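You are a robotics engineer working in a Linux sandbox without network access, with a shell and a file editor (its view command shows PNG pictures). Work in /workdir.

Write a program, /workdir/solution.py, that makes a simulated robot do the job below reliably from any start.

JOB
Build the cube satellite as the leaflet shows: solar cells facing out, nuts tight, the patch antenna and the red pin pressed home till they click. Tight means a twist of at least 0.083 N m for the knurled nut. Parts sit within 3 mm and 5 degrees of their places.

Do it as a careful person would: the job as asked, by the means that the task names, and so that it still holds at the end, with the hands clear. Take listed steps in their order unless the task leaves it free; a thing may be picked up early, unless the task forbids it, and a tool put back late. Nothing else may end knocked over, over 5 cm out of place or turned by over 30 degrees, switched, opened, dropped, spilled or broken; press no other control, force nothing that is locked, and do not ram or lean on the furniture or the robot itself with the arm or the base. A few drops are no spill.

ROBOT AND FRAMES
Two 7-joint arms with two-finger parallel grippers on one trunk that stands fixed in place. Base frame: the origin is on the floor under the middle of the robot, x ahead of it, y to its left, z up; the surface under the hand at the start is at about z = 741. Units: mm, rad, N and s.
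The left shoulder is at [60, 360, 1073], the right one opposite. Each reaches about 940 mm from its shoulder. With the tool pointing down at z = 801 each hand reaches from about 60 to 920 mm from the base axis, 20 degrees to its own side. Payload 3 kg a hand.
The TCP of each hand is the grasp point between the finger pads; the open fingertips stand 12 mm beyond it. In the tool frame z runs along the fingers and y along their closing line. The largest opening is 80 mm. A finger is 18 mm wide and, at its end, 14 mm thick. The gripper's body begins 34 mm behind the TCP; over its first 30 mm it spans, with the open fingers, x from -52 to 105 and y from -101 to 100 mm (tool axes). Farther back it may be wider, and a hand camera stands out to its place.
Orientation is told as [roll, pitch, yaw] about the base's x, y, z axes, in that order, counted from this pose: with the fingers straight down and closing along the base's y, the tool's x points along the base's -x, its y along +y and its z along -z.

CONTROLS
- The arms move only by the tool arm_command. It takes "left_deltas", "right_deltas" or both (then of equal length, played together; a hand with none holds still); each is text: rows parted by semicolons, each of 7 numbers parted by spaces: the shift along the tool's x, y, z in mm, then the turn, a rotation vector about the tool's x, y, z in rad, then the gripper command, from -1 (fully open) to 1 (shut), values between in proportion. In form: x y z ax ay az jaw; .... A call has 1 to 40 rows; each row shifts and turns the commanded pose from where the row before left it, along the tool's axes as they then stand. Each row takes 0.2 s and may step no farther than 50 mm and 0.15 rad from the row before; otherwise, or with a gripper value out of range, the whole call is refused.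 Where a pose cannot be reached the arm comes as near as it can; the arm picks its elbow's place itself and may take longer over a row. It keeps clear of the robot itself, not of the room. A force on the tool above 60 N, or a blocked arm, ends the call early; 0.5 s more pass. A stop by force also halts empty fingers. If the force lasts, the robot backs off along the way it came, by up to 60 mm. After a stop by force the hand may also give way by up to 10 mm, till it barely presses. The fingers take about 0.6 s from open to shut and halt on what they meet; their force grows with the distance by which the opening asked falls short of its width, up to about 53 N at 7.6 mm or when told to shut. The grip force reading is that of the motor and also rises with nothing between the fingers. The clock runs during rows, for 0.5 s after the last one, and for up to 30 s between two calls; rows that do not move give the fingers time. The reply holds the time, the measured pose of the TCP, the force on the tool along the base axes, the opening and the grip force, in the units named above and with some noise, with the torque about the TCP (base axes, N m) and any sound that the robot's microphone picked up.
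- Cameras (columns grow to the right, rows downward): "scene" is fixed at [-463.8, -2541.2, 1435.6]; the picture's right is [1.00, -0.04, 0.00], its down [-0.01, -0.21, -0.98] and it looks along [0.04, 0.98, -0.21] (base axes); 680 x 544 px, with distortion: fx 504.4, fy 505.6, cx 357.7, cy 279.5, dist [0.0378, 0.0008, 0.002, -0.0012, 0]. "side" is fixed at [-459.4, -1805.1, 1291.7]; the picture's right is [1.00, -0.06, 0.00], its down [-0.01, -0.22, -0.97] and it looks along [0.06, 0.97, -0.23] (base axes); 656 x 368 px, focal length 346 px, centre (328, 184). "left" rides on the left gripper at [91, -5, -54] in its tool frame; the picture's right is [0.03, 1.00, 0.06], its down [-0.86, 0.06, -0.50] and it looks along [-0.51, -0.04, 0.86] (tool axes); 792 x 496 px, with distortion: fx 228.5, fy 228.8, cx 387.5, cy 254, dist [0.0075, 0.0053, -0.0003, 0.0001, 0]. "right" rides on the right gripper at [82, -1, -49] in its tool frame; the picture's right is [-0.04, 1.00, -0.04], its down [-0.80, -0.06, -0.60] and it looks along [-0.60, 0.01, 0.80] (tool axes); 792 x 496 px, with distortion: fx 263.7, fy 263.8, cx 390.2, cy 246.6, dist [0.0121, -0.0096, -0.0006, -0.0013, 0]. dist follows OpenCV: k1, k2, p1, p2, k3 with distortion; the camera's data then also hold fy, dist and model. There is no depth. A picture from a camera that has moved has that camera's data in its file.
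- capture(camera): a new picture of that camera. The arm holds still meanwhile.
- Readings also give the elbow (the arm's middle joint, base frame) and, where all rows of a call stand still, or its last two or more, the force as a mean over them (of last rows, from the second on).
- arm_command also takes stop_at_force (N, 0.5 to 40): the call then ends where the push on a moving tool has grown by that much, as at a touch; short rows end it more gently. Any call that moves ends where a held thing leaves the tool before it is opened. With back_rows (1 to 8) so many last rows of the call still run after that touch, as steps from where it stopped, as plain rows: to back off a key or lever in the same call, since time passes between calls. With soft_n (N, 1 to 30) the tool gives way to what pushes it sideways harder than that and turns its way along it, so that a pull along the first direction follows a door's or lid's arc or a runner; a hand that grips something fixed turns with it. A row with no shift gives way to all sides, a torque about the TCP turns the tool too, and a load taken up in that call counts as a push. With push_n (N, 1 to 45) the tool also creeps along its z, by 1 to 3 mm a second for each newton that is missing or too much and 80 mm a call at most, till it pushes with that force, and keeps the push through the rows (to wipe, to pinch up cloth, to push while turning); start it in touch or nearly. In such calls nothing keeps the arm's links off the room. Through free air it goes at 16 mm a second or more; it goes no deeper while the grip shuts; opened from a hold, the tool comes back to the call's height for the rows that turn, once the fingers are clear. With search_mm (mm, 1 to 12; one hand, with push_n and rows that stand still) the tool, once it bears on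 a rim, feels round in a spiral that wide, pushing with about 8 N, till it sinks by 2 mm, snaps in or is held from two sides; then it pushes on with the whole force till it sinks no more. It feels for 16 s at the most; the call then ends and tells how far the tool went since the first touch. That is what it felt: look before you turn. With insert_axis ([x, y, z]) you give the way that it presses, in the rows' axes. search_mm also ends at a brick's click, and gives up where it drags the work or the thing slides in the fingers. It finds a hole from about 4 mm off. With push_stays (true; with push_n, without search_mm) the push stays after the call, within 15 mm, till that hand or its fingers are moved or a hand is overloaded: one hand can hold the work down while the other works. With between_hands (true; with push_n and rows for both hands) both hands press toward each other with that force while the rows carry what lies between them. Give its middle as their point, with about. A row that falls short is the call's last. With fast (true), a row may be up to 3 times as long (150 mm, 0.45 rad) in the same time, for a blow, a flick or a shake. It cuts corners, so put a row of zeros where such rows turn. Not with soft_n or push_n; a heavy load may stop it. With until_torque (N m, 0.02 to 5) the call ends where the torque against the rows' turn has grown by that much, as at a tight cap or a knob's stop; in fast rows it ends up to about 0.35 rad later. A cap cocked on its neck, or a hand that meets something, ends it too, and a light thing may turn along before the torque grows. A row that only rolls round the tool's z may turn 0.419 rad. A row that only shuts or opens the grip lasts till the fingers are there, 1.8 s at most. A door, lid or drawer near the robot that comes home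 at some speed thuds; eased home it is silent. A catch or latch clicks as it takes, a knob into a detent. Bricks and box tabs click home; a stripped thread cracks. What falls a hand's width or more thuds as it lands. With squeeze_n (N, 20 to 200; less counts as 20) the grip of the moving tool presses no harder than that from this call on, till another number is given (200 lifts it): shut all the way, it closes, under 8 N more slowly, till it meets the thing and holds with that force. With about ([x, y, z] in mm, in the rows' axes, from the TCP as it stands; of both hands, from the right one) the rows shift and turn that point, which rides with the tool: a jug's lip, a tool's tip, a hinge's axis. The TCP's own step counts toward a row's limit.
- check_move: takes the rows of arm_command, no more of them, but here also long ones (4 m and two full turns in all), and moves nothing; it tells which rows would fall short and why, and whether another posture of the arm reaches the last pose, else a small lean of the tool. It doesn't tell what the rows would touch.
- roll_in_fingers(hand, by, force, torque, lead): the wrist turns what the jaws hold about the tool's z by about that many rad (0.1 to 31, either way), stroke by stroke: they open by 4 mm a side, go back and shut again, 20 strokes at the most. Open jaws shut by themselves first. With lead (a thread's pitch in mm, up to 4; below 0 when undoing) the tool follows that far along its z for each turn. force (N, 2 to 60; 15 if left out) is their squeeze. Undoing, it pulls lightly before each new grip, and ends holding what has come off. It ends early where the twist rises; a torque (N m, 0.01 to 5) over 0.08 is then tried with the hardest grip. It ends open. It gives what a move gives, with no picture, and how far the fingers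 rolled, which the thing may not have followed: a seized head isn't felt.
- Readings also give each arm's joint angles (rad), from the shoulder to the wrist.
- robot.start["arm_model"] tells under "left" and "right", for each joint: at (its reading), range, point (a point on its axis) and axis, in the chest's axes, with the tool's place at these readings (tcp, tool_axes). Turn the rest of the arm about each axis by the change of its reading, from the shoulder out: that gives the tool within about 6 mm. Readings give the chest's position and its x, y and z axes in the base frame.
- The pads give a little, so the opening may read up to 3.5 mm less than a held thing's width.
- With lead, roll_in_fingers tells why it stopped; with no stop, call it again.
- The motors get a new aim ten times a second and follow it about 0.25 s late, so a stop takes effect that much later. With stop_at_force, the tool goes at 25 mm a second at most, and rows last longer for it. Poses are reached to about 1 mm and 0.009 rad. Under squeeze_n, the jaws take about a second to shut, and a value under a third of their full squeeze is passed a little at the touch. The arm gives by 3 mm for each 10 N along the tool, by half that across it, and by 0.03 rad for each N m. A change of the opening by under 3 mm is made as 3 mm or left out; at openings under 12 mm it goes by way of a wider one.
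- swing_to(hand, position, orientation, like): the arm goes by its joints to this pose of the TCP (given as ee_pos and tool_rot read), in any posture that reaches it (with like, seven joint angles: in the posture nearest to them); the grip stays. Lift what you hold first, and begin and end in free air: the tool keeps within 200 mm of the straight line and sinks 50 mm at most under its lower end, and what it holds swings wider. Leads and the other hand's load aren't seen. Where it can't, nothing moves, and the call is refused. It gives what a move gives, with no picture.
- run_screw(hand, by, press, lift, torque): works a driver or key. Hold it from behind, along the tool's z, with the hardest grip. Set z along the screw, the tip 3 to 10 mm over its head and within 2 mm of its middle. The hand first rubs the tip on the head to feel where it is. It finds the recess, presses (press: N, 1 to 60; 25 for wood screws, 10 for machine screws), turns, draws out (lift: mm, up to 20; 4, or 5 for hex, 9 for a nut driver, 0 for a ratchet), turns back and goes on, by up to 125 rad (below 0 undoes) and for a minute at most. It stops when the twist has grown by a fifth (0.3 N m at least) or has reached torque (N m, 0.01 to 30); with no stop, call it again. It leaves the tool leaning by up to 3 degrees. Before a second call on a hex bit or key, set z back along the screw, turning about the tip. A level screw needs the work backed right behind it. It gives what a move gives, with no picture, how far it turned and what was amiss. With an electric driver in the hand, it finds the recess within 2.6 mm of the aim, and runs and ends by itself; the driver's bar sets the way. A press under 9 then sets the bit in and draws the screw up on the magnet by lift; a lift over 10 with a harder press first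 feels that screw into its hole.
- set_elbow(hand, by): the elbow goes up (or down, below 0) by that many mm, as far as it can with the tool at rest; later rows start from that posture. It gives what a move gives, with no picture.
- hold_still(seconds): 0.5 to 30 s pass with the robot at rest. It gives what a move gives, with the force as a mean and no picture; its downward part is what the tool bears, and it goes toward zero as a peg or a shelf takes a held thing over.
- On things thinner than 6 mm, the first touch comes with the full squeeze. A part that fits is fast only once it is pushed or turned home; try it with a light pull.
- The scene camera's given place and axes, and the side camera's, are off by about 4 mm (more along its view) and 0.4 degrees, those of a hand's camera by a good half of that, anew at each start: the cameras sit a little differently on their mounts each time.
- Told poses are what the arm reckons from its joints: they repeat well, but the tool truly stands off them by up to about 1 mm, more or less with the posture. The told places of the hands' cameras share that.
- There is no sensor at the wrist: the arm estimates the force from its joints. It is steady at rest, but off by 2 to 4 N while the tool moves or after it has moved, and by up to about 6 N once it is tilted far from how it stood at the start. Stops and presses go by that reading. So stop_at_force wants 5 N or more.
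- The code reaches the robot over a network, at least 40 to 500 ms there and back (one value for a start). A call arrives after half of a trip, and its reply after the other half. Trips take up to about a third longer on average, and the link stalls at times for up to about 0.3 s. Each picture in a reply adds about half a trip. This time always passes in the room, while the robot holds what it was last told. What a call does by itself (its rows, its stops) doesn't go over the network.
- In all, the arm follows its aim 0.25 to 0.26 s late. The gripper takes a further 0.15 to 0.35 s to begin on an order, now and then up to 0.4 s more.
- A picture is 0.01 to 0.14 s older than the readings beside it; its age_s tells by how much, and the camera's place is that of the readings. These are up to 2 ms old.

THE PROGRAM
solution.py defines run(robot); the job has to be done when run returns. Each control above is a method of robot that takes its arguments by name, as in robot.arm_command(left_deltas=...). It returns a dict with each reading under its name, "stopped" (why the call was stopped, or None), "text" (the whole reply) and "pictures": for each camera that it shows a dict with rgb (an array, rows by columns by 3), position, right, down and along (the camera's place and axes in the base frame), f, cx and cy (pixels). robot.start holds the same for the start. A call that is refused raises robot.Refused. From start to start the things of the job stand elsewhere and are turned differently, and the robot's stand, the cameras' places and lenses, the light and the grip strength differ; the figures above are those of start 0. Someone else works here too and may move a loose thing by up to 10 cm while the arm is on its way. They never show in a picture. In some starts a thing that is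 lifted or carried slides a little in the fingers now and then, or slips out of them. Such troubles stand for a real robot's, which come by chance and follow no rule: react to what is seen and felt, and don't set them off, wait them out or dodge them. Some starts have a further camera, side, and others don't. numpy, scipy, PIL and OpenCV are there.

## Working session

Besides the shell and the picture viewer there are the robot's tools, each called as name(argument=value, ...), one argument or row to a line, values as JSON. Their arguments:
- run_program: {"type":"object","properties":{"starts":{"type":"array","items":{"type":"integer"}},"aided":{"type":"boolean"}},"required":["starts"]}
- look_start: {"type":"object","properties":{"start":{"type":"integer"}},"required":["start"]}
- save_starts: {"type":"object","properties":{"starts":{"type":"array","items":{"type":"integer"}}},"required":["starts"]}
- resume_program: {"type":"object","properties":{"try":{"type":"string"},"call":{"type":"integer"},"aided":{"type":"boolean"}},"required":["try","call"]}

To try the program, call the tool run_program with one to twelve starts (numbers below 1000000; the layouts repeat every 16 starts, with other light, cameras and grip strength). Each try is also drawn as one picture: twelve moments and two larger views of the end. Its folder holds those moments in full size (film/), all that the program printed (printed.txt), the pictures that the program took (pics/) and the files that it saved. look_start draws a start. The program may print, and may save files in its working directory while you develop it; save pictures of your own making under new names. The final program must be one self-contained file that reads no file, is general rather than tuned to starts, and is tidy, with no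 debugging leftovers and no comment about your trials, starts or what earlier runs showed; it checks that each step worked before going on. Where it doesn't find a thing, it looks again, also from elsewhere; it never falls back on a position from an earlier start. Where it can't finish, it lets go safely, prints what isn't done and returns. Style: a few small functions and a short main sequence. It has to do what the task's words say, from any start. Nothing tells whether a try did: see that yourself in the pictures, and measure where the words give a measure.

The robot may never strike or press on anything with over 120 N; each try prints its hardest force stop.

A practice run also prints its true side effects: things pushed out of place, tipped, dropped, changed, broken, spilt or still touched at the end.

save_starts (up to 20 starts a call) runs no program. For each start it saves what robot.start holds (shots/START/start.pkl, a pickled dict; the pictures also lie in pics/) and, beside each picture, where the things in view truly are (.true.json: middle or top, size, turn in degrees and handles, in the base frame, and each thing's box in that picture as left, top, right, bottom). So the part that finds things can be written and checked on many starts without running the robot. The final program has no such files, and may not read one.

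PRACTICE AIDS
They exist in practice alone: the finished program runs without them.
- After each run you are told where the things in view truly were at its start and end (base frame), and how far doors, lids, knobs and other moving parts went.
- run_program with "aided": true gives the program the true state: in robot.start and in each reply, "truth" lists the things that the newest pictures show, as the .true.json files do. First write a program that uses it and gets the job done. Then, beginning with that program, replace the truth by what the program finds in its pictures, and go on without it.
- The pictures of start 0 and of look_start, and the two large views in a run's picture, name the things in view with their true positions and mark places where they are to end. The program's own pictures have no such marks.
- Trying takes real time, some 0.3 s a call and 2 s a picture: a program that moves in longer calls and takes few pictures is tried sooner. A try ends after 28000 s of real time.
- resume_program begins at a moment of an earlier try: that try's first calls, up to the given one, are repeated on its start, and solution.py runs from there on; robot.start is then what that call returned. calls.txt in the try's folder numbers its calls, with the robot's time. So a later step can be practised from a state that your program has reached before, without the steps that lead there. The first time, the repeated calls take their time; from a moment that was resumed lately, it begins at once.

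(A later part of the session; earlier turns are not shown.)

```bash
cd /workdir && cat src/a_geom.py src/e_arm.py
```

```text
"""Builds the cube satellite with two arms, guided by the hand cameras."""
import re
from contextlib import contextmanager, suppress
from copy import copy
from dataclasses import dataclass, field, replace
from functools import cached_property, lru_cache
from itertools import product

import cv2
import numpy as np
from scipy import ndimage
from scipy.spatial.transform import Rotation

X, Y, Z = np.eye(3)


class Trouble(Exception):
    """A step that did not work out, but may be tried again."""


class Failure(Exception):
    """The job cannot go on."""


# ---------------------------------------------------------------- poses (4 x 4, mm)

def pose(position=(0, 0, 0), turn=(0, 0, 0)):
    T = np.eye(4)
    T[:3, :3], T[:3, 3] = cv2.Rodrigues(np.array(turn, float))[0], position
    return T


def shift(x=0.0, y=0.0, z=0.0):
    return pose((x, y, z))


def spin(angle, axis=Z):
    return pose(turn=angle * np.asarray(axis, float))


def inv(T):
    return np.linalg.inv(T)


def apply(T, points):
    return np.asarray(points, float) @ T[:3, :3].T + T[:3, 3]


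def turn_of(T):
    return Rotation.from_matrix(T[:3, :3]).as_rotvec()


def yaw_of(T):
    return np.arctan2(T[1, 0], T[0, 0])


def norm(v):
    return np.linalg.norm(v, axis=-1)


def unit(v):
    return v / np.maximum(norm(v), 1e-9)[..., None]


def wrap(angle, period=2 * np.pi):
    return (angle + period / 2) % period - period / 2


def between(start, goal, number):
    way, turn = (goal - start)[:3, 3], turn_of(goal @ inv(start))
    return np.array([pose(start[:3, 3] + t * way, t * turn) @ shift(*-start[:3, 3]) @ start
                     for t in np.linspace(0, 1, number)])


DOWN = spin(np.pi, Y)


# ---------------------------------------------------------------- the arms

REST = np.eye(4)
FOREARM = np.array([(x, y, -66 + 0.4 * max(y - 100, -x - 10, 0)) for x in range(-70, 200, 10) for y in range(-70, 151, 10)
                    if y < 180 - 0.5 * x])
SCATTER = np.diag(np.repeat([0.33, 0.003], 3) ** 2)


class Arm:
    """One arm. T is the measured pose of its tool, aim the commanded one; load is what it holds, in the tool's axes."""

    def __init__(self, robot, side):
        self.robot, self.side = robot, side
        self.sign = 1 if side == "left" else -1
        self.shoulder = np.array(robot.start["chest position"]) + [60, 360 * self.sign, 0]
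        self.lens, self.opening, self.load, self.clicked = np.eye(4), 80.0, None, False
        self.read(robot.start)
        self.aim, self.doubt, self.posture = self.T, SCATTER, self.joints
        self.mount = inv(self.T) @ View(robot.start["pictures"][side], self.lens).told

    def read(self, reply):
        rotation = Rotation.from_euler("xyz", reply[f"{self.side}_tool_rot"]).as_rotvec()
        self.T = pose(reply[f"{self.side}_ee_pos"], rotation) @ DOWN
        self.width, self.joints = reply[f"{self.side}_gripper_width"], reply[f"{self.side}_joint angles"]
        self.clicked |= bool(re.search("heard:.*(snap|click)", reply["text"]))
        self.reply = reply

    @property
    def twisted(self):
        return abs(self.joints[2]) > 0.8

    def wrist(self, T):
        """For poses of the tool: the wrist's distance from the shoulder, its roll from the middle and its bend."""
        x, y, z = np.moveaxis(inv(T)[..., :3, :] @ [*self.shoulder, 1] + 207 * Z, -1, 0)
        stretch = np.hypot(np.hypot(x, y) - 88, z)
        bend = np.arctan2(z, np.hypot(x, y) - 88) + np.arcsin(np.minimum(stretch / 720, 1))
        return stretch, wrap(-np.arctan2(y, x) - 0.785 * self.sign), bend

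    def strain(self, T, slack=0.0):
        """Grows towards the limits of the arm's reach, and is infinite beyond them."""
        stretch, roll, _ = self.wrist(T)
        strain = np.maximum(stretch - 680, 0) / 30 + np.maximum(abs(roll) - 2.3, 0) / 0.4
        return np.where((stretch > 712 - slack) | (abs(roll) > 2.74 - slack / 70), np.inf, strain)

    def skin(self, T, opening):
        """For a pose of the tool: points on the hand, and under the forearm, which bulges inwards at the wrist."""
        elbow = self.shoulder
        for _ in range(3):
            back = unit(apply(inv(T), elbow) * [1, 1, 0])
            wrist = apply(T, 88 * back - 207 * Z)
            half = (wrist - self.shoulder) / 2
            elbow = self.shoulder + half + max(360 ** 2 - half @ half, 40 ** 2) ** 0.5 * Z
        along, inward = unit(elbow - wrist), self.sign * T[:3, :3] @ np.cross(back, Z)
        forearm = wrist + FOREARM @ [along, inward, self.sign * np.cross(along, inward)]
        return np.vstack([apply(T, hand_skin(opening)), forearm])

    def within_reach(self, T):
        """The pose, drawn towards the shoulder as far as need be."""
        while self.wrist(T)[0] > 710:
            T = shift(*5 * unit(self.shoulder - T[:3, 3])[:2]) @ T
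        return T

    def steps(self, start, goal, stride):
        """Rows for a straight way, on which the last joint does not pass its stop."""
        across = np.cross(start[:3, 2], goal[:3, 2])
        swing = unit(across) * np.arctan2(norm(across), start[:3, 2] @ goal[:3, 2])
        roll = yaw_of(inv(pose(turn=swing) @ start) @ goal)
        expected = self.wrist(goal)[1] - self.wrist(start)[1]
        roll = expected + wrap(roll - expected)
        way = goal[:3, 3] - start[:3, 3]
        n = int(max(norm(way) / stride, np.hypot(norm(swing), roll) / 0.145)) + 1
        poses = [pose(start[:3, 3] + t * way, t * swing) @ shift(*-start[:3, 3]) @ start @ spin(t * roll)
                 for t in np.linspace(0, 1, n + 1)]
        return [inv(a) @ b for a, b in zip(poses, poses[1:])]

    def row(self, step):
        """A step is a change of the pose, or a new opening of the fingers."""
        if np.isscalar(step):
            self.opening, step = min(step, 80), REST
        return " ".join(f"{value:.6f}" for value in (*step[:3, 3], *turn_of(step), 1 - self.opening / 40))

    def send(self, steps, **options):
        """Plays the steps; tells whether they ran to their end without the touch that the options ask for."""
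        for first in range(0, len(steps), 40):
            rows = "; ".join(map(self.row, steps[first:first + 40]))
            self.read(self.robot.arm_command(**{f"{self.side}_deltas": rows}, **options))
            stopped = self.reply["stopped"] or ""
            lost = self.load and (self.width < 0.2 or "left the tool" in stopped)
            if lost or (stopped and "stop_at_force" not in options):
                self.aim, self.load = self.T, None if lost else self.load
                raise Trouble("a thing slipped from the fingers" if lost else "the arm met something")
            if stopped:
                return False
        return True

    def track(self, goal):
        """Rows add up on a pose that is not told: a Kalman filter finds it in the readings, which scatter about it."""
        back = inv(goal) @ self.aim
        A = np.kron(np.eye(2), back[:3, :3])
        A[:3, 3:] = np.cross(back[:3, 3], back[:3, :3].T).T
        miss = inv(goal) @ self.T
        miss = np.r_[miss[:3, 3], turn_of(miss)]
        doubt = A @ self.doubt @ A.T + SCATTER * (1e4 if (miss ** 2 > 9 * SCATTER.diagonal()).any() else 0.01)
        gain = doubt @ inv(doubt + SCATTER)
        self.aim, self.doubt = goal @ pose(*np.split(gain @ miss, 2)), doubt - gain @ doubt

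    def move(self, *goals, stride=45):
        """Goes through the poses, with a rest at each; tells whether it got there."""
        steps = []
        for start, goal in zip((self.aim, *goals), goals):
            steps += self.steps(start, goal, stride) + [REST]
        self.send(steps)
        self.track(goals[-1])
        return norm((self.aim - goals[-1])[:3, 3]) < 0.5

    def settle(self, goal):
        if not any(self.move(goal) for _ in range(4)):
            raise Trouble("the arm did not get to its goal")

    def swing(self, goal):
        """Goes to the pose by the joints, back to a posture like the first one."""
        angles = Rotation.from_matrix((goal @ DOWN)[:3, :3]).as_euler("xyz")
        self.read(self.robot.swing_to(hand=self.side, position=goal[:3, 3].tolist(), orientation=angles.tolist(),
                                      like=list(self.posture)))
        self.aim, self.doubt = self.T, SCATTER

    def touch(self, way, force, stride=45):
        """Goes straight on till it meets something with that force; returns how much of the way is left."""
        start, self.aim = self.aim, shift(*way) @ self.aim
        if self.send(self.steps(start, self.aim, stride) + [REST], stop_at_force=force):
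            return 0.0
        gone = unit(way) @ (self.T - start)[:3, 3]
        self.aim = shift(*gone * unit(way)) @ start
        return norm(way) - gone

    def grip(self, opening, **options):
        self.send([opening, REST], **options)
        return self.width

    def feels_tight(self, start, squeeze):
        """Gives the nut between the fingers one stroke, and goes back; tells whether the twist rose on the way."""
        self.read(self.robot.roll_in_fingers(hand=self.side, by=1.15, force=squeeze, torque=0.13, lead=0.75))
        self.aim, self.doubt, tight = self.T, SCATTER, "torque asked" in self.reply["text"]
        self.opening = 21
        self.move(start)
        return tight

    def look(self):
        return self.view_of(self.robot.capture(camera=self.side))

    def view_of(self, reply):
        view = View(reply["pictures"][self.side], self.lens)
        view.tool = view.told @ inv(self.mount)
        view.others.append(Thing(hand_shape(self.width), view.tool))
        return view

    def facing(self, point, distance, yaw=0.0, lean=0.0):
        """The pose in which the camera looks straight at the point, the fingers leaning back by lean."""
        T = spin(yaw) @ spin(lean, Y) @ DOWN
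        return shift(*(point - apply(T @ self.mount, distance * Z))) @ T
```

```bash
cd /workdir && cat src/f_find.py src/g_bench.py
```

```text
# ---------------------------------------------------------------- finding things in views from above

CELL = 2.0
GRID = np.stack(np.meshgrid(np.arange(420, 1060, CELL), np.arange(-680, 680, CELL), [0.0], indexing="ij"), -1)[:, :, 0]


def cells(points):
    """The grid's indices under the points."""
    index = np.rint((points[..., :2] - GRID[0, 0, :2]) / CELL).astype(int)
    return tuple(np.moveaxis(np.clip(index, 0, np.array(GRID.shape[:2]) - 1), -1, 0))


def from_above(view, z):
    """The picture laid on the grid at that height, and how well it shows each cell."""
    uv = view.pixels(GRID + z * Z)
    sight = view.T[:3, 3] - GRID - z * Z
    weight = view.sample(uv, view.clear) * np.maximum(sight[..., 2], 0) ** 3 / norm(sight) ** 5
    return view.sample(uv), (1e5 * weight).astype(np.float32)


def stencil(kind, yaw, scale):
    """The kind's edges and coloured spots from above, to be laid over a grain and a colour map."""
    edges = kind.shape.edges
    edges = edges[(abs(edges[:, 2] - kind.level) < 7.5) & (abs(edges[:, 5]) < 0.7)]
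    points = edges[:, :3] + edges[:, 9:] * np.cross(edges[:, 3:6], Z)
    half = int(scale * norm(points[:, :2]).max() / CELL) + 3
    image = np.zeros((2 * half + 1, 2 * half + 1, 3), np.float32)
    copies = kind.turns[0] // kind.turns[1]
    for k in range(copies):
        R = spin(yaw + 2 * np.pi * k / kind.turns[0])[:2, :2]
        twice = 2 * np.arctan2(*(edges[:, 3:5] @ R.T).T) + np.pi
        for places, values in ((points[:, :2], np.c_[np.cos(twice), np.sin(twice), 0 * twice]), (kind.spots, Z)):
            index = np.rint(scale * places @ R.T / CELL).astype(int) + half
            np.add.at(image, tuple(index.T), values / len(places) / copies)
    return cv2.GaussianBlur(image, (0, 0), 0.5)


def likely_poses(kind, views, floor, scale, number, allowed=True):
    """The poses on the floor, with their scores, in which the kind's outline and colour match best."""
    total, weights = 0, 1e-3
    for view in views:
        image, weight = from_above(view, floor + scale * kind.level)
        total = total + weight[..., None] * np.dstack([grain_of(image), kind.colour(*cv2.split(image))])
        weights = weights + weight[..., None]
    maps = cv2.split((total / weights).astype(np.float32))
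    period = 2 * np.pi / kind.turns[0]
    yaws = np.linspace(0, period, int(period * norm(kind.shape.edges[:, :2]).mean() / 3) + 1, endpoint=False)
    scores = []
    for yaw in yaws:
        a, b, colour = (cv2.filter2D(m, -1, s) for m, s in zip(maps, cv2.split(stencil(kind, yaw, scale))))
        scores.append((a + b) * np.minimum(colour, 0.7) * allowed)
    score, best = np.max(scores, 0), np.argmax(scores, 0)
    peaks = np.argwhere((score == ndimage.maximum_filter(score, 5)) & (score > 0.4 * score.max()) & (score > 0.005))
    found = [(score[i, j], pose(GRID[i, j] + floor * Z, yaws[best[i, j]] * Z)) for i, j in peaks]
    return sorted(found, key=lambda one: -one[0])[:number]


def best_views(views, point, number=3):
    def merit(view):
        sight = view.T[:3, 3] - point
        return view.sees(point + 25 * np.array([X, Y, -X, -Y, 0 * Z])).mean() * sight[2] ** 3 / norm(sight) ** 5
    return sorted(views, key=merit)[-number:]


def is_seen(thing, views, others=()):
    """Whether the thing fits the views together or, since these may disagree by some mm, clearly fits them one by one."""
    alone = (fit(thing, [view], STANDING, NEAR, others).support for view in best_views(views, thing.T[:3, 3]))
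    return thing.support > SEEN or np.median([*alone]) > SEEN + 0.1


def colour_share(thing, views, others):
    """How many of the thing's spots show its colour, in the view that shows most."""
    kind = thing.kind
    points = thing.at(np.c_[kind.spots, np.full(len(kind.spots), kind.level)])
    shares = [kind.colour(*view.sample(view.pixels(points)[None])[0].T)[view.sees(points, others)] for view in views]
    return max(share.sum() / max(len(share), 1) for share in shares)


def panel_in_slot(panel, view, others):
    """The panel as it is seen to stand along its slot, to lean and to face."""
    tries = []
    for x, lean in product(np.arange(-42, 43, 1.5), (-0.025, 0, 0.025)):
        one = replace(panel, T=panel.T @ shift(x) @ spin(lean, X))
        face = view.sample(view.pixels(one.at(lattice((-20, 0, 20), [0], (60, 70, 80))))[None])[0]
        one.T = one.T @ QUARTERS[2 * int(PANEL.colour(*face.T).mean() > 0.5)]
        tries.append(fit(one, [view], (2, 0.5, 0.3, 0.02, 1e-4, 0.01, 1e-5), NEAR, others, panel.T[:3, :3]))
    return best_of(tries)


def footprint(things, margin):
    mask = np.zeros(GRID.shape[:2], np.uint8)
    for thing in things:
        corners = cells(thing.at(thing.shape.corners))
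        cv2.fillConvexPoly(mask, cv2.convexHull(np.int32(corners).T[:, ::-1].copy()), 1)
    return distance_to(mask) <= margin


def distance_to(mask):
    return CELL * cv2.distanceTransform((mask == 0).astype(np.uint8), cv2.DIST_L2, 5).clip(0, 1e3)


def bare_mat(views, table):
    """The cells in which the table's blue mat is seen, and the cells of the whole mat."""
    seen, weights = 0, 1e-3
    for view in views:
        image, weight = from_above(view, table)
        light = image.sum(2) + 1
        hue = image / light[..., None]
        bluish = (weight > 0.1 * weight.max()) & (hue[..., 2] > 1.15 * hue[..., 0])
        if bluish.sum() > 2000:
            mat = np.median(hue[bluish], 0)
            alike = (norm(hue - mat) < 0.5 * norm(mat - 1 / 3)) & (light > 0.55 * np.median(light[bluish]))
            seen, weights = seen + weight * alike, weights + weight
    bare = ndimage.binary_opening(seen / weights > 0.2, iterations=2)
    labels, _ = ndimage.label(bare)
    bare &= np.bincount(labels.ravel())[labels] > 3000
    outline = cv2.convexHull(np.int32(np.argwhere(bare)[:, ::-1]))
    return bare, cv2.fillConvexPoly(np.zeros(bare.shape, np.uint8), outline, 1) > 0


# ---------------------------------------------------------------- what is known of the table and the things on it

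SLACK = 4.0
LOOSE_KINDS = (RACK, DECK, RADIO, BATTERY, COMPUTER, PATCH, NUT, SPACER, PIN)


@dataclass
class Bench:
    """used: the parts that are built in, in the frame's nominal axes. missed: the tool's poses in grips that failed.

    bare, mat, ground: maps on the grid.
    """
    table: float = 755.0
    frame: Thing = None
    loose: list = field(default_factory=list)
    used: list = field(default_factory=list)
    missed: list = field(default_factory=list)
    bare: np.ndarray = None
    mat: np.ndarray = None
    ground: np.ndarray = 0.0
    rack_home: np.ndarray = None
    slack: float = 0.0

    @property
    def scale(self):
        return self.frame.scale

    @property
    def rack(self):
        if not self.all_of(RACK):
            raise Trouble("the rack is not to be seen")
        return self.all_of(RACK)[0]

    def draft(self):
        """A copy to plan with, which allows for the frame and the rack ending a little off their planned places."""
        return replace(self, frame=replace(self.frame), loose=[*map(replace, self.loose)], used=[*self.used], slack=SLACK)

    def things(self, *without):
        return [thing for thing in (self.frame, *self.loose) if thing not in without]

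    def all_of(self, kind):
        return [thing for thing in self.loose if thing.kind.name == kind.name]

    def built_in(self, kind):
        return sum(part.kind.name == kind.name for part in self.used)

    def missing(self, kind):
        return kind.count - len(self.all_of(kind)) - self.built_in(kind)

    def distrust(self, tools):
        """The cost of gripping again where that has failed: small after once, infinite after twice."""
        times = sum((norm((tools - T)[:, :3, 3]) < 8) & (abs(tools - T)[:, :3, :3].max((1, 2)) < 0.35) for T in self.missed)
        return np.where(times < 2, 4 * times, np.inf)

    def single_out_panel(self):
        """Makes the foremost panel in the rack a thing of its own."""
        slot, self.rack.shape = SLOTS[self.built_in(PANEL)], rack_shape(self.built_in(PANEL) + 1)
        self.loose.append(Thing(PANEL.shape, self.rack.T @ shift(*self.scale * slot[:3, 3]), self.scale, PANEL))

    def build_in(self, part, seat):
        self.loose.remove(part)
        self.used.append(replace(part, T=seat))
        self.frame.shape = Shape().join(self.frame.shape).join(part.shape, seat, edges=part.kind not in (PANEL, NUT, PIN))

    def find_frame(self, views):
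        """Finds the empty frame, whose size and foot give the kit's scale and the table's height."""
        poses = [found for z in range(729, 754, 6) for found in likely_poses(FRAME, views, z, 0.96, 2)]
        tries = []
        for _, T in sorted(poses, key=lambda one: -one[0])[:4]:
            near = best_views(views, T[:3, 3])
            for scale in (0.92, 0.96, 1.0):
                tries.append(fit(Thing(frame_shape(), T, scale, FRAME), near, (5, 5, 5, 1e-4, 1e-4, 0.1, 0.02)))
        best = best_of(tries)
        near = best_views(views, best.T[:3, 3])
        tries = [fit(replace(best, T=best.T @ turn), near, (5, 5, 5, 1e-4, 1e-4, 0.1, 0.02)) for turn in QUARTERS]
        self.frame = best_of(tries)
        self.table = self.frame.T[2, 3]
        return self.frame.support > SEEN

    def find_frame_again(self, views):
        """Finds the frame by its foot or, once that is on, by the deck."""
        mark = next((part for part in self.used if part.kind is DECK), Thing(None, np.eye(4), kind=FRAME))
        height, frame = self.scale * mark.T[2, 3], self.frame
        poses = likely_poses(mark.kind, views, self.table + height, self.scale, 3, self.mat)
        tries = [fit(replace(frame, T=T), best_views(views, T[:3, 3]))
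                 for T in [frame.T, *(shift(z=-height) @ T @ turn for _, T in poses for turn in QUARTERS)]]
        best = max(tries, key=lambda one: one.support - 0.02 * abs(yaw_of(inv(frame.T) @ one.T)))
        if is_seen(best, views):
            frame.T = best.T

    def find_loose(self, views, kept=()):
        former, self.loose = self.loose, [*kept]
        self.bare, self.mat = bare_mat(views, self.table)
        for kind in LOOSE_KINDS:
            self.find(kind, views, former)

    def map_trays(self):
        """Wide things that hide the mat are trays with a floor and a rim if parts lie on them, else rise like the leaflet."""
        standing = footprint([thing for thing in self.things() if thing.T[2, 3] < self.table + 2], 4)
        inside = distance_to(self.bare | standing | ~self.mat)
        wide, _ = ndimage.label((distance_to(inside > 68) < 100) & (inside > 0))
        trays = np.isin(wide, [wide[cells(thing.T[:3, 3])] for thing in self.loose])
        self.ground = (wide > 0) * np.where(trays, np.where(inside < 9, 11, 4), 5 + 1.5 * inside)

    def place_of(self, seat):
        """A pose that is given in the frame's nominal axes, in the base's."""
        return self.frame.T @ pose(self.scale * seat[:3, 3], turn_of(seat))

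    def seat_at(self, place):
        seat = inv(self.frame.T) @ place
        return pose(seat[:3, 3] / self.scale, turn_of(seat))

    def room_under(self, points, things, aimed_at=None):
        """By how much the points could sink before one of them touches something."""
        room = (points[:, 2] - self.table - self.ground[cells(points)]).min()
        for thing in things:
            low, high = thing.shape.boxes.transpose(1, 2, 0)
            near = points[points[:, 2] < thing.T[2, 3] + high[2].max() + room]
            margin = 1.5 + self.slack * (thing.kind in (FRAME, RACK) and thing is not aimed_at)
            near = near[np.hypot(*(near[:, :2] - thing.T[:2, 3]).T) < thing.shape.radius + 2 * margin]
            if len(near):
                x, y, z = thing.local(near).T[..., None]
                over = (x > low[0] - margin) & (x < high[0] + margin) & (y > low[1] - margin) & (y < high[1] + margin)
                room = np.min(thing.scale * (z - high[2])[over], initial=room)
        return room

    def floor_under(self, thing):
        around = footprint([thing], 10) & ~footprint([thing], 3)
        return self.table + 4 * (self.bare[around].mean() < 0.3)

    def sightings(self, kind, views, former):
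        """Things of the kind, each with its merit, where the views suggest one or one lay before."""
        near_mat = distance_to(self.mat) <= 60 * (kind.name in (NUT.name, PIN.name))
        allowed = near_mat & (GRID[..., 0] < 1000) & (self.ground < 12) & ~footprint(self.things(), 2)
        poses = likely_poses(kind, views, self.table + 2, self.scale, 2 * self.missing(kind) + 2, allowed)
        poses += [(1.25 * best, thing.T) for best, _ in poses[:1] for thing in former if thing.kind is kind and thing.support]
        shape = rack_shape(self.built_in(PANEL)) if kind is RACK else kind.shape
        for score, T in poses:
            T = shift(z=self.floor_under(Thing(shape, T, self.scale)) - T[2, 3]) @ T
            for k in range(kind.turns[0] // kind.turns[1]):
                thing = Thing(shape, T @ spin(2 * np.pi * k / kind.turns[0]), self.scale, kind)
                thing = fit(thing, best_views(views, T[:3, 3]), reaches=FAR[1:], others=self.things())
                yield score * thing.support, thing

    def find(self, kind, views, former):
        """Adds the things of the kind, standing or fallen, that the views show and that are not known yet."""
        kinds = [one for one in (kind, *FALLEN) if one.name == kind.name and self.missing(kind)]
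        seen = sorted((seen for one in kinds for seen in self.sightings(one, views, former)), key=lambda seen: -seen[0])
        for _, first in seen:
            rivals = [thing for _, thing in seen if thing.kind is not first.kind and norm((thing.T - first.T)[:2, 3]) < 8]
            thing = best_of([first, *rivals])
            known = self.things()
            if (self.missing(kind) and not footprint(known, 2)[cells(thing.T[:3, 3])]
                    and colour_share(thing, views, known) > 0.4 and is_seen(thing, views, known)):
                self.loose.append(thing)
```

```bash
cd /workdir && cat src/h_plan.py; cat /tmp/bash_jobs.1000/b3365d3fb161/stdout | tail -20
```

```text
# ---------------------------------------------------------------- the leaflet's steps, and how to take the parts

@dataclass(eq=False)
class Step:
    """seats: equally good end poses in the frame's axes. entry: how far above them the part first meets its guide.

    bite: how far it has to be led on from there before it may be let go. widest: wider grips hold the part askew.
    """
    kind: Kind
    seats: list
    entry: float
    bite: float = 11.0
    widest: float = np.inf


def threaded(kind, z, x=0.0, y=0.0, bite=11.0):
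    turns = min(kind.turns[1], 12)
    return Step(kind, [shift(x, y, z) @ spin(2 * np.pi * k / turns) for k in range(turns)], ROD_TIP - z, bite)


def storey(board, z):
    return [threaded(board, z), threaded(SPACER, z + 1.6, -33, 0), threaded(SPACER, z + 1.6, 33, 4)]


STACK = [*storey(BATTERY, 22), *storey(COMPUTER, 51.6), threaded(RADIO, 81.2)]
WALLS = 4 * [Step(PANEL, [turn @ shift(0, -47.1, 16.1) for turn in QUARTERS], RAIL_TOP - 16.1)]
TOP = [threaded(DECK, 83.6), *(threaded(NUT, 114, x, y, 4) for x, y in RODS),
       Step(PIN, [shift(0, -36, 124.5) @ spin(2 * yaw) @ spin(np.pi / 2, Y) @ shift(z=-7) for yaw in ROUND], 17, 8.5),
       Step(PATCH, [shift(z=126.3) @ turn for turn in QUARTERS], 5.4, 3, 27)]
STEPS = STACK + WALLS + TOP
GAP = 4.0


@dataclass
class Grip:
    """tool: the tool's pose in the part's axes. goal: the part's pose at the end."""
    arm: Arm
    part: Thing
    tool: np.ndarray
    width: float
    goal: np.ndarray
    cost: float

    @property
    def opening(self):
        return min(max(self.width + 2 * GAP, 12.5), 80)

    def skin(self, T):
        return self.arm.skin(T @ self.tool, self.opening)


@lru_cache
def holds(kind, scale):
    """The tool's poses in the axes of such a part, with the widths there and how awkward they are."""
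    found = []
    for (x, y, tips, yaw, width), half, lean in product(kind.grips, (0, np.pi), np.radians(range(-45, 46, 9))):
        place = scale * np.array([x, y, tips]) + (12 * np.cos(lean) + 9 * abs(np.sin(lean))) * Z
        found.append((shift(*place) @ spin(yaw + half) @ spin(lean, Y) @ DOWN, scale * width,
                      10 * abs(lean) + np.hypot(x, y) / 10 + (tips - kind.grips[0][2]) / 4 + abs(width - kind.grips[0][4]) / 20))
    return [np.array(column) for column in zip(*found)]


def grips(bench, arms, part, goals):
    """The ways within reach to take the part and bring it to one of the goals, the easiest first."""
    tools, widths, awkward = holds(SATELLITE if part.kind is FRAME and bench.built_in(NUT) else part.kind, part.scale)
    found = []
    for arm, goal in product(arms, goals):
        starts, ends = part.T @ tools, goal @ tools
        cost = (awkward + arm.strain(starts, bench.slack) + arm.strain(ends, bench.slack) + 10 * (1 + ends[:, 2, 2])
                + arm.wrist(starts)[0] / 1000 + bench.distrust(starts))
        bendable = np.minimum(arm.wrist(starts)[2], arm.wrist(ends)[2]) > bench.slack / 100 - 0.4
        found += [Grip(arm, part, tools[i], widths[i], goal, cost[i])
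                  for i in np.flatnonzero(np.isfinite(cost) & bendable & (ends[:, 2, 2] < -0.69))]
    return sorted(found, key=lambda grip: grip.cost)


def roomy_grips(bench, arms, part, goals, lift=0.0, widest=np.inf):
    """The grips with no rim between the fingers, and with room for the hand at the part and that far above the goal."""
    others = bench.things(part)
    for grip in grips(bench, arms, part, goals):
        if (grip.width < part.scale * widest
                and bench.room_under(apply(part.T @ grip.tool, hand_skin(grip.width - 10)), []) > 0.5
                and bench.room_under(grip.skin(part.T), [part, *others], part) > 0.5
                and bench.room_under(grip.skin(grip.goal), others, bench.frame if lift else None) > -lift):
            yield grip


def grip_for(bench, arms, step, parts=None):
    """The easiest grip by which the step can be done, or None."""
    seats = [seat for seat in step.seats if all(norm((seat - part.T)[:3, 3]) > 1 for part in bench.used)]
    lift = bench.scale * step.entry - step.bite - 4
    choices = [next(roomy_grips(bench, arms, part, [bench.place_of(seat @ inv(part.kind.fall)) for seat in seats],
                                lift, step.widest), None) for part in parts or bench.all_of(step.kind)]
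    return min(filter(None, choices), key=lambda grip: grip.cost, default=None)


# ---------------------------------------------------------------- bringing things within reach

@contextmanager
def imagined(thing, T):
    thing.T, real = T, thing.T
    try:
        yield
    finally:
        thing.T = real


def soles(thing, poses):
    """For each of the poses, points that cover the thing's underside."""
    corners = thing.scale * thing.shape.corners
    sole = lattice(*np.linspace(corners.min(0), corners.max(0), 15).T[:2], [0])
    return sole @ poses[:, :3, :3].transpose(0, 2, 1) + poses[:, None, :3, 3]


def effort(thing, poses):
    return norm(soles(thing, poses) - soles(thing, thing.T[None])).mean(1)


def shoulder_distances(arms, poses):
    return np.array([norm(poses[:, :2, 3] - arm.shoulder[:2]) for arm in arms])


def poses_on_mat(bench, thing, turns, pitch):
    """Poses of the thing all over the mat, turned from its own by these angles."""
    places = GRID[::pitch, ::pitch][bench.mat[::pitch, ::pitch]] + bench.table * Z
    poses = np.tile([spin(yaw_of(thing.T) + turn) for turn in np.radians(turns)], (len(places), 1, 1, 1))
    poses[..., :3, 3] = places[:, None]
    return poses.reshape(-1, 4, 4)


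def free_poses(bench, arms, thing, blocked=False):
    """Poses within reach to put the thing down in, the roomy and near ones first."""
    poses = poses_on_mat(bench, thing, (-30, 0, 30) if thing.kind in (FRAME, RACK) else range(-180, 180, 45), 25)
    poses = poses[(shoulder_distances(arms, poses).min(0) < 840) & (abs(poses[:, 1, 3]) < 590)]
    free = distance_to(footprint(bench.things(thing), 0) | (bench.ground > 0) | ~bench.mat | blocked)
    room = free[cells(soles(thing, poses))].min(1)
    cost = effort(thing, poses) + 4 * np.maximum(90 - room, 0) + 3 * np.maximum(shoulder_distances(arms, poses).min(0) - 740, 0)
    return poses[room > 10][cost[room > 10].argsort()][:500]


def clearance(bench, grip):
    """How much room there is under the hand and the part on the level way to the goal."""
    way = between(grip.part.T, grip.goal, 13)
    if not all(np.isfinite(grip.arm.strain(T @ grip.tool)) for T in way):
        return -np.inf
    swept = np.vstack(soles(grip.part, way))
    points = [swept[~footprint([grip.part], 4)[cells(swept)]], *map(grip.skin, way)]
    return bench.room_under(np.vstack(points), bench.things(grip.part))


def can_take(bench, arms, thing):
    return any(roomy_grips(bench, arms, thing, [thing.T]))


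def must_slide(bench, thing):
    """The rack and the half-built frame would tilt in the fingers if they were lifted."""
    return thing.kind is RACK or (thing.kind is FRAME and len(bench.used) > 0 and not bench.built_in(NUT))


def grip_to(bench, arms, thing, goal):
    """The grip by which the thing can be slid or carried to the goal, or None."""
    least = -1 if must_slide(bench, thing) else -np.inf
    return next((grip for grip in roomy_grips(bench, arms, thing, [goal]) if clearance(bench, grip) > least), None)


def carry_to(bench, arms, thing, poses, useful=lambda: True):
    """The grip that brings the thing to the first of the poses in which it is useful."""
    for T in poses if can_take(bench, arms, thing) else []:
        with imagined(thing, T):
            if not useful() or (footprint([thing], 3) & footprint(bench.things(thing), 0)).any():
                continue
        if grip := grip_to(bench, arms, thing, T):
            return grip
    raise Trouble(f"there is no way to bring the {thing.kind.name} to a better place")


def make_room(bench, arms, part, lane):
    """The grip that moves the frame or the rack, whichever keeps the hands from the part."""
    def useful():
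        return can_take(replace(bench, slack=SLACK), arms, part)

    with imagined(bench.frame, np.eye(4)):
        thing, blocked = (bench.frame, lane) if useful() else (bench.rack, False)
    return carry_to(bench, arms, thing, free_poses(bench, arms, thing, blocked), useful)


def readying(bench, arms, step):
    """Yields the grips, if any are needed, that make a part for the step lie so that it can be taken as the step needs."""
    if grip_for(bench, arms, step):
        return
    if step.kind is PANEL or not bench.all_of(step.kind):
        raise Trouble(f"there is no {step.kind.name} to be taken")
    part, lane = bench.all_of(step.kind)[0], lane_to(bench.rack, bench.rack_home)
    if not can_take(bench, arms, part):
        yield make_room(bench, arms, part, lane)
    poses = free_poses(bench, arms, part, lane)
    if part.kind is UPTURNED_NUT:
        yield carry_to(bench, arms, part, [T @ pose(16 * Z, 1.1 * Y) @ turn for T in poses[:150] for turn in QUARTERS])
    elif not grip_for(bench, arms, step):
        yield carry_to(bench, arms, part, poses, lambda: grip_for(bench, arms, step, [part]))


def lane_to(rack, goal):
    return footprint([replace(rack, T=T) for T in between(rack.T, goal, 13)], 0)


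def rack_goals(bench, arms):
    """Poses to which the rack can be slid so that its panels are in reach."""
    rack, goals = bench.rack, []
    free = distance_to((bench.ground > 0) | ~bench.mat) + 10 * footprint([rack], 2)
    poses = np.concatenate([[rack.T], poses_on_mat(bench, rack, range(-72, 73, 12), 7)])
    for slot in SLOTS[bench.built_in(PANEL):]:
        far = shoulder_distances(arms, poses @ shift(*rack.scale * slot[:3, 3])).min(0)
        poses = poses[far < np.where(effort(rack, poses) > 0, 778, 788)]
    for T in poses[effort(rack, poses).argsort()]:
        way = between(rack.T, T, 13)
        if free[cells(soles(rack, way))].min() > 6 and all(effort(replace(rack, T=T), old[None]) > 25 for old in goals):
            goals.append(T)
            if len(goals) == 60:
                break
    return goals


def arrangements(bench, arms):
    """Stands for the frame that both arms reach, each with a goal for the rack; the likely best first."""
    frame, rack = bench.frame, bench.rack
    stands = np.concatenate([[frame.T], poses_on_mat(bench, frame, range(-45, 45, 15), 5)])
    stands = stands[shoulder_distances(arms, stands).max(0) < 780]
    under, moved = cells(soles(frame, stands)), effort(frame, stands)
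    parts = distance_to(footprint(bench.things(frame, rack), 0))
    base = (np.maximum(shoulder_distances(arms, stands).max(0) - 725, 0) ** 2 / 100 + 0.01 * moved + 6 * (moved > 0)
            + 0.05 * np.maximum(90 - parts[under].min(1), 0))
    plans = []
    for T in rack_goals(bench, arms):
        lane = lane_to(rack, T)
        room = distance_to(lane | (bench.ground > 0) | ~bench.mat)[under].min(1)
        cost = base + 150 / (room + 0.1) + 0.03 * effort(rack, T[None]) + 8 * (np.minimum(parts[under].min(1), parts[lane].min()) < 10)
        for _ in range(4):
            stand = stands[cost.argmin()]
            repeats = sum(norm((stand - plan[1])[:3, 3]) < 30 for plan in plans)
            plans.append((cost.min() + repeats, stand, T))
            cost[norm((stands - stand)[:, :3, 3]) < 45] = np.inf
    return sorted(plans, key=lambda plan: plan[0])


def rearranging(bench, arms, stand, goal):
    """Yields the grips, one after the other, that bring the frame to the stand and the rack to its goal."""
    frame, rack, wary = bench.frame, bench.rack, replace(bench, slack=SLACK)
    lane = lane_to(rack, goal)
    needed = lane | footprint([replace(frame, T=stand)], 0)

    def handy(frame_at=stand, rack_at=goal):
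        early = any(step.kind is part.kind for step in STACK)
        with imagined(frame, frame_at), imagined(rack, rack_at if early else rack.T):
            return can_take(wary, arms, part)

    def frame_aside(useful):
        return carry_to(bench, arms, frame, [stand, *free_poses(bench, arms, frame, lane)], useful)

    for part in bench.things(frame, rack):
        if (footprint([part], 10) & needed).any() or (not handy() and handy(np.eye(4), rack.T)):
            if not handy(frame.T, rack.T):
                yield frame_aside(lambda: can_take(wary, arms, part))
            yield carry_to(bench, arms, part, free_poses(bench, arms, part, needed), handy)
    for tolerance in 1, 5, 8:
        if effort(rack, goal[None]) > tolerance:
            if (footprint([frame], 3) & lane).any() or not grip_to(bench, arms, rack, goal):
                yield frame_aside(lambda: grip_to(wary, arms, rack, goal))
            yield grip_to(bench, arms, rack, goal)
    if effort(frame, stand[None]) > 6:
        yield carry_to(bench, arms, frame, [stand])


def rack_is_away(bench):
    return bench.rack_home is not None and all(effort(rack, bench.rack_home[None]) > 15 for rack in bench.all_of(RACK))


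def tidying(bench, arms):
    """Yields the grips that bring the emptied rack back: at once if its way is free, else after the last step."""
    emptied, last = (len(bench.used) == len(steps) for steps in (STACK + WALLS, STEPS))
    if rack_is_away(bench) and (last or (emptied and grip_to(bench, arms, bench.rack, bench.rack_home))):
        yield from rearranging(bench, arms, bench.frame.T, bench.rack_home)


def rehearse(bench, arms, stand, goal):
    """How hard the rest of the job would be with this arrangement."""
    bench, cost = bench.draft(), 0.0
    for nut in bench.all_of(NUT):
        nut.kind = NUT
    try:
        for grip in rearranging(bench, arms, stand, goal):
            far = effort(grip.part, grip.goal[None])[0] / 100 - clearance(bench, grip) / 5
            grip.part.T, cost = grip.goal, cost + 3 + far * (grip.part.kind is FRAME)
        for step in STEPS[len(bench.used):]:
            if step.kind is PANEL:
                bench.single_out_panel()
            for grip in readying(bench, arms, step):
                grip.part.T, cost = grip.goal, cost + 3 + grip.cost
            grip = grip_for(bench, arms, step)
            bench.build_in(grip.part, bench.seat_at(grip.goal))
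            cost += grip.cost
            for grip in tidying(bench, arms):
                grip.part.T, cost = grip.goal, cost + 20 * (grip.part is not bench.rack)
    except Trouble:
        return 1e4 - 100 * len(bench.used)
    return cost


def best_arrangement(bench, arms):
    plans, costs = arrangements(bench, arms)[:30], []
    for cost, *plan in plans:
        if sum(one < 1e3 for one in costs) == 10 or cost + 3 * (len(STEPS) - len(bench.used)) > min(costs, default=np.inf):
            break
        costs.append(cost + rehearse(bench, arms, *plan))
    if not costs:
        raise Trouble("there is no room for the frame and the rack within reach")
    return plans[np.argmin(costs)][1:]
def one(n):
    cv2.setNumThreads(1); V,B=survey_of(S[n]); old=B.loose; B.loose=[]; B.bare,B.mat=bare_mat(V,B.table); out=[]
    for k in LOOSE_KINDS[:5]: B.find(k,V,[])
    for t in B.loose[2:]:
        o=[o for o in old if o.kind is t.kind]
        if not o or norm((o[0].T-t.T)[:3,3])>2 or abs(yaw_of(inv(t.T)@o[0].T))>.05: out.append('DIFF '+t.kind.name)
    if len(B.loose)<5: out.append('MISSING')
    own=[colour_share(t,V,B.things(t)) for t in B.loose[2:]]
    # what is taken for a board if it is absent and the others are not known yet
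    wrong=[]
    for t in B.loose[2:]:
        C=replace(B,loose=[*B.loose[:2],replace(t,kind=PANEL)]); C.find(t.kind,V,[])
        if C.all_of(t.kind): wrong.append((t.kind.name,round(float(C.loose[-1].support),2),round(float(colour_share(C.loose[-1],V,[])),2)))
    cross=max(colour_share(replace(t,kind=k),V,B.things(t)) for t in B.loose[2:] for k in LOOSE_KINDS[2:5] if k is not t.kind)
    return n,out,min(own),cross,wrong
from multiprocessing import Pool
R=Pool(2).map(one,sorted(S),1)
for r in R:
    if r[1] or r[4]: print(r[0],r[1],r[4])
print('own',np.sort([r[2] for r in R])[:6],'cross',np.sort([r[3] for r in R])[[0,20,38,-10,-3,-2,-1]])
```

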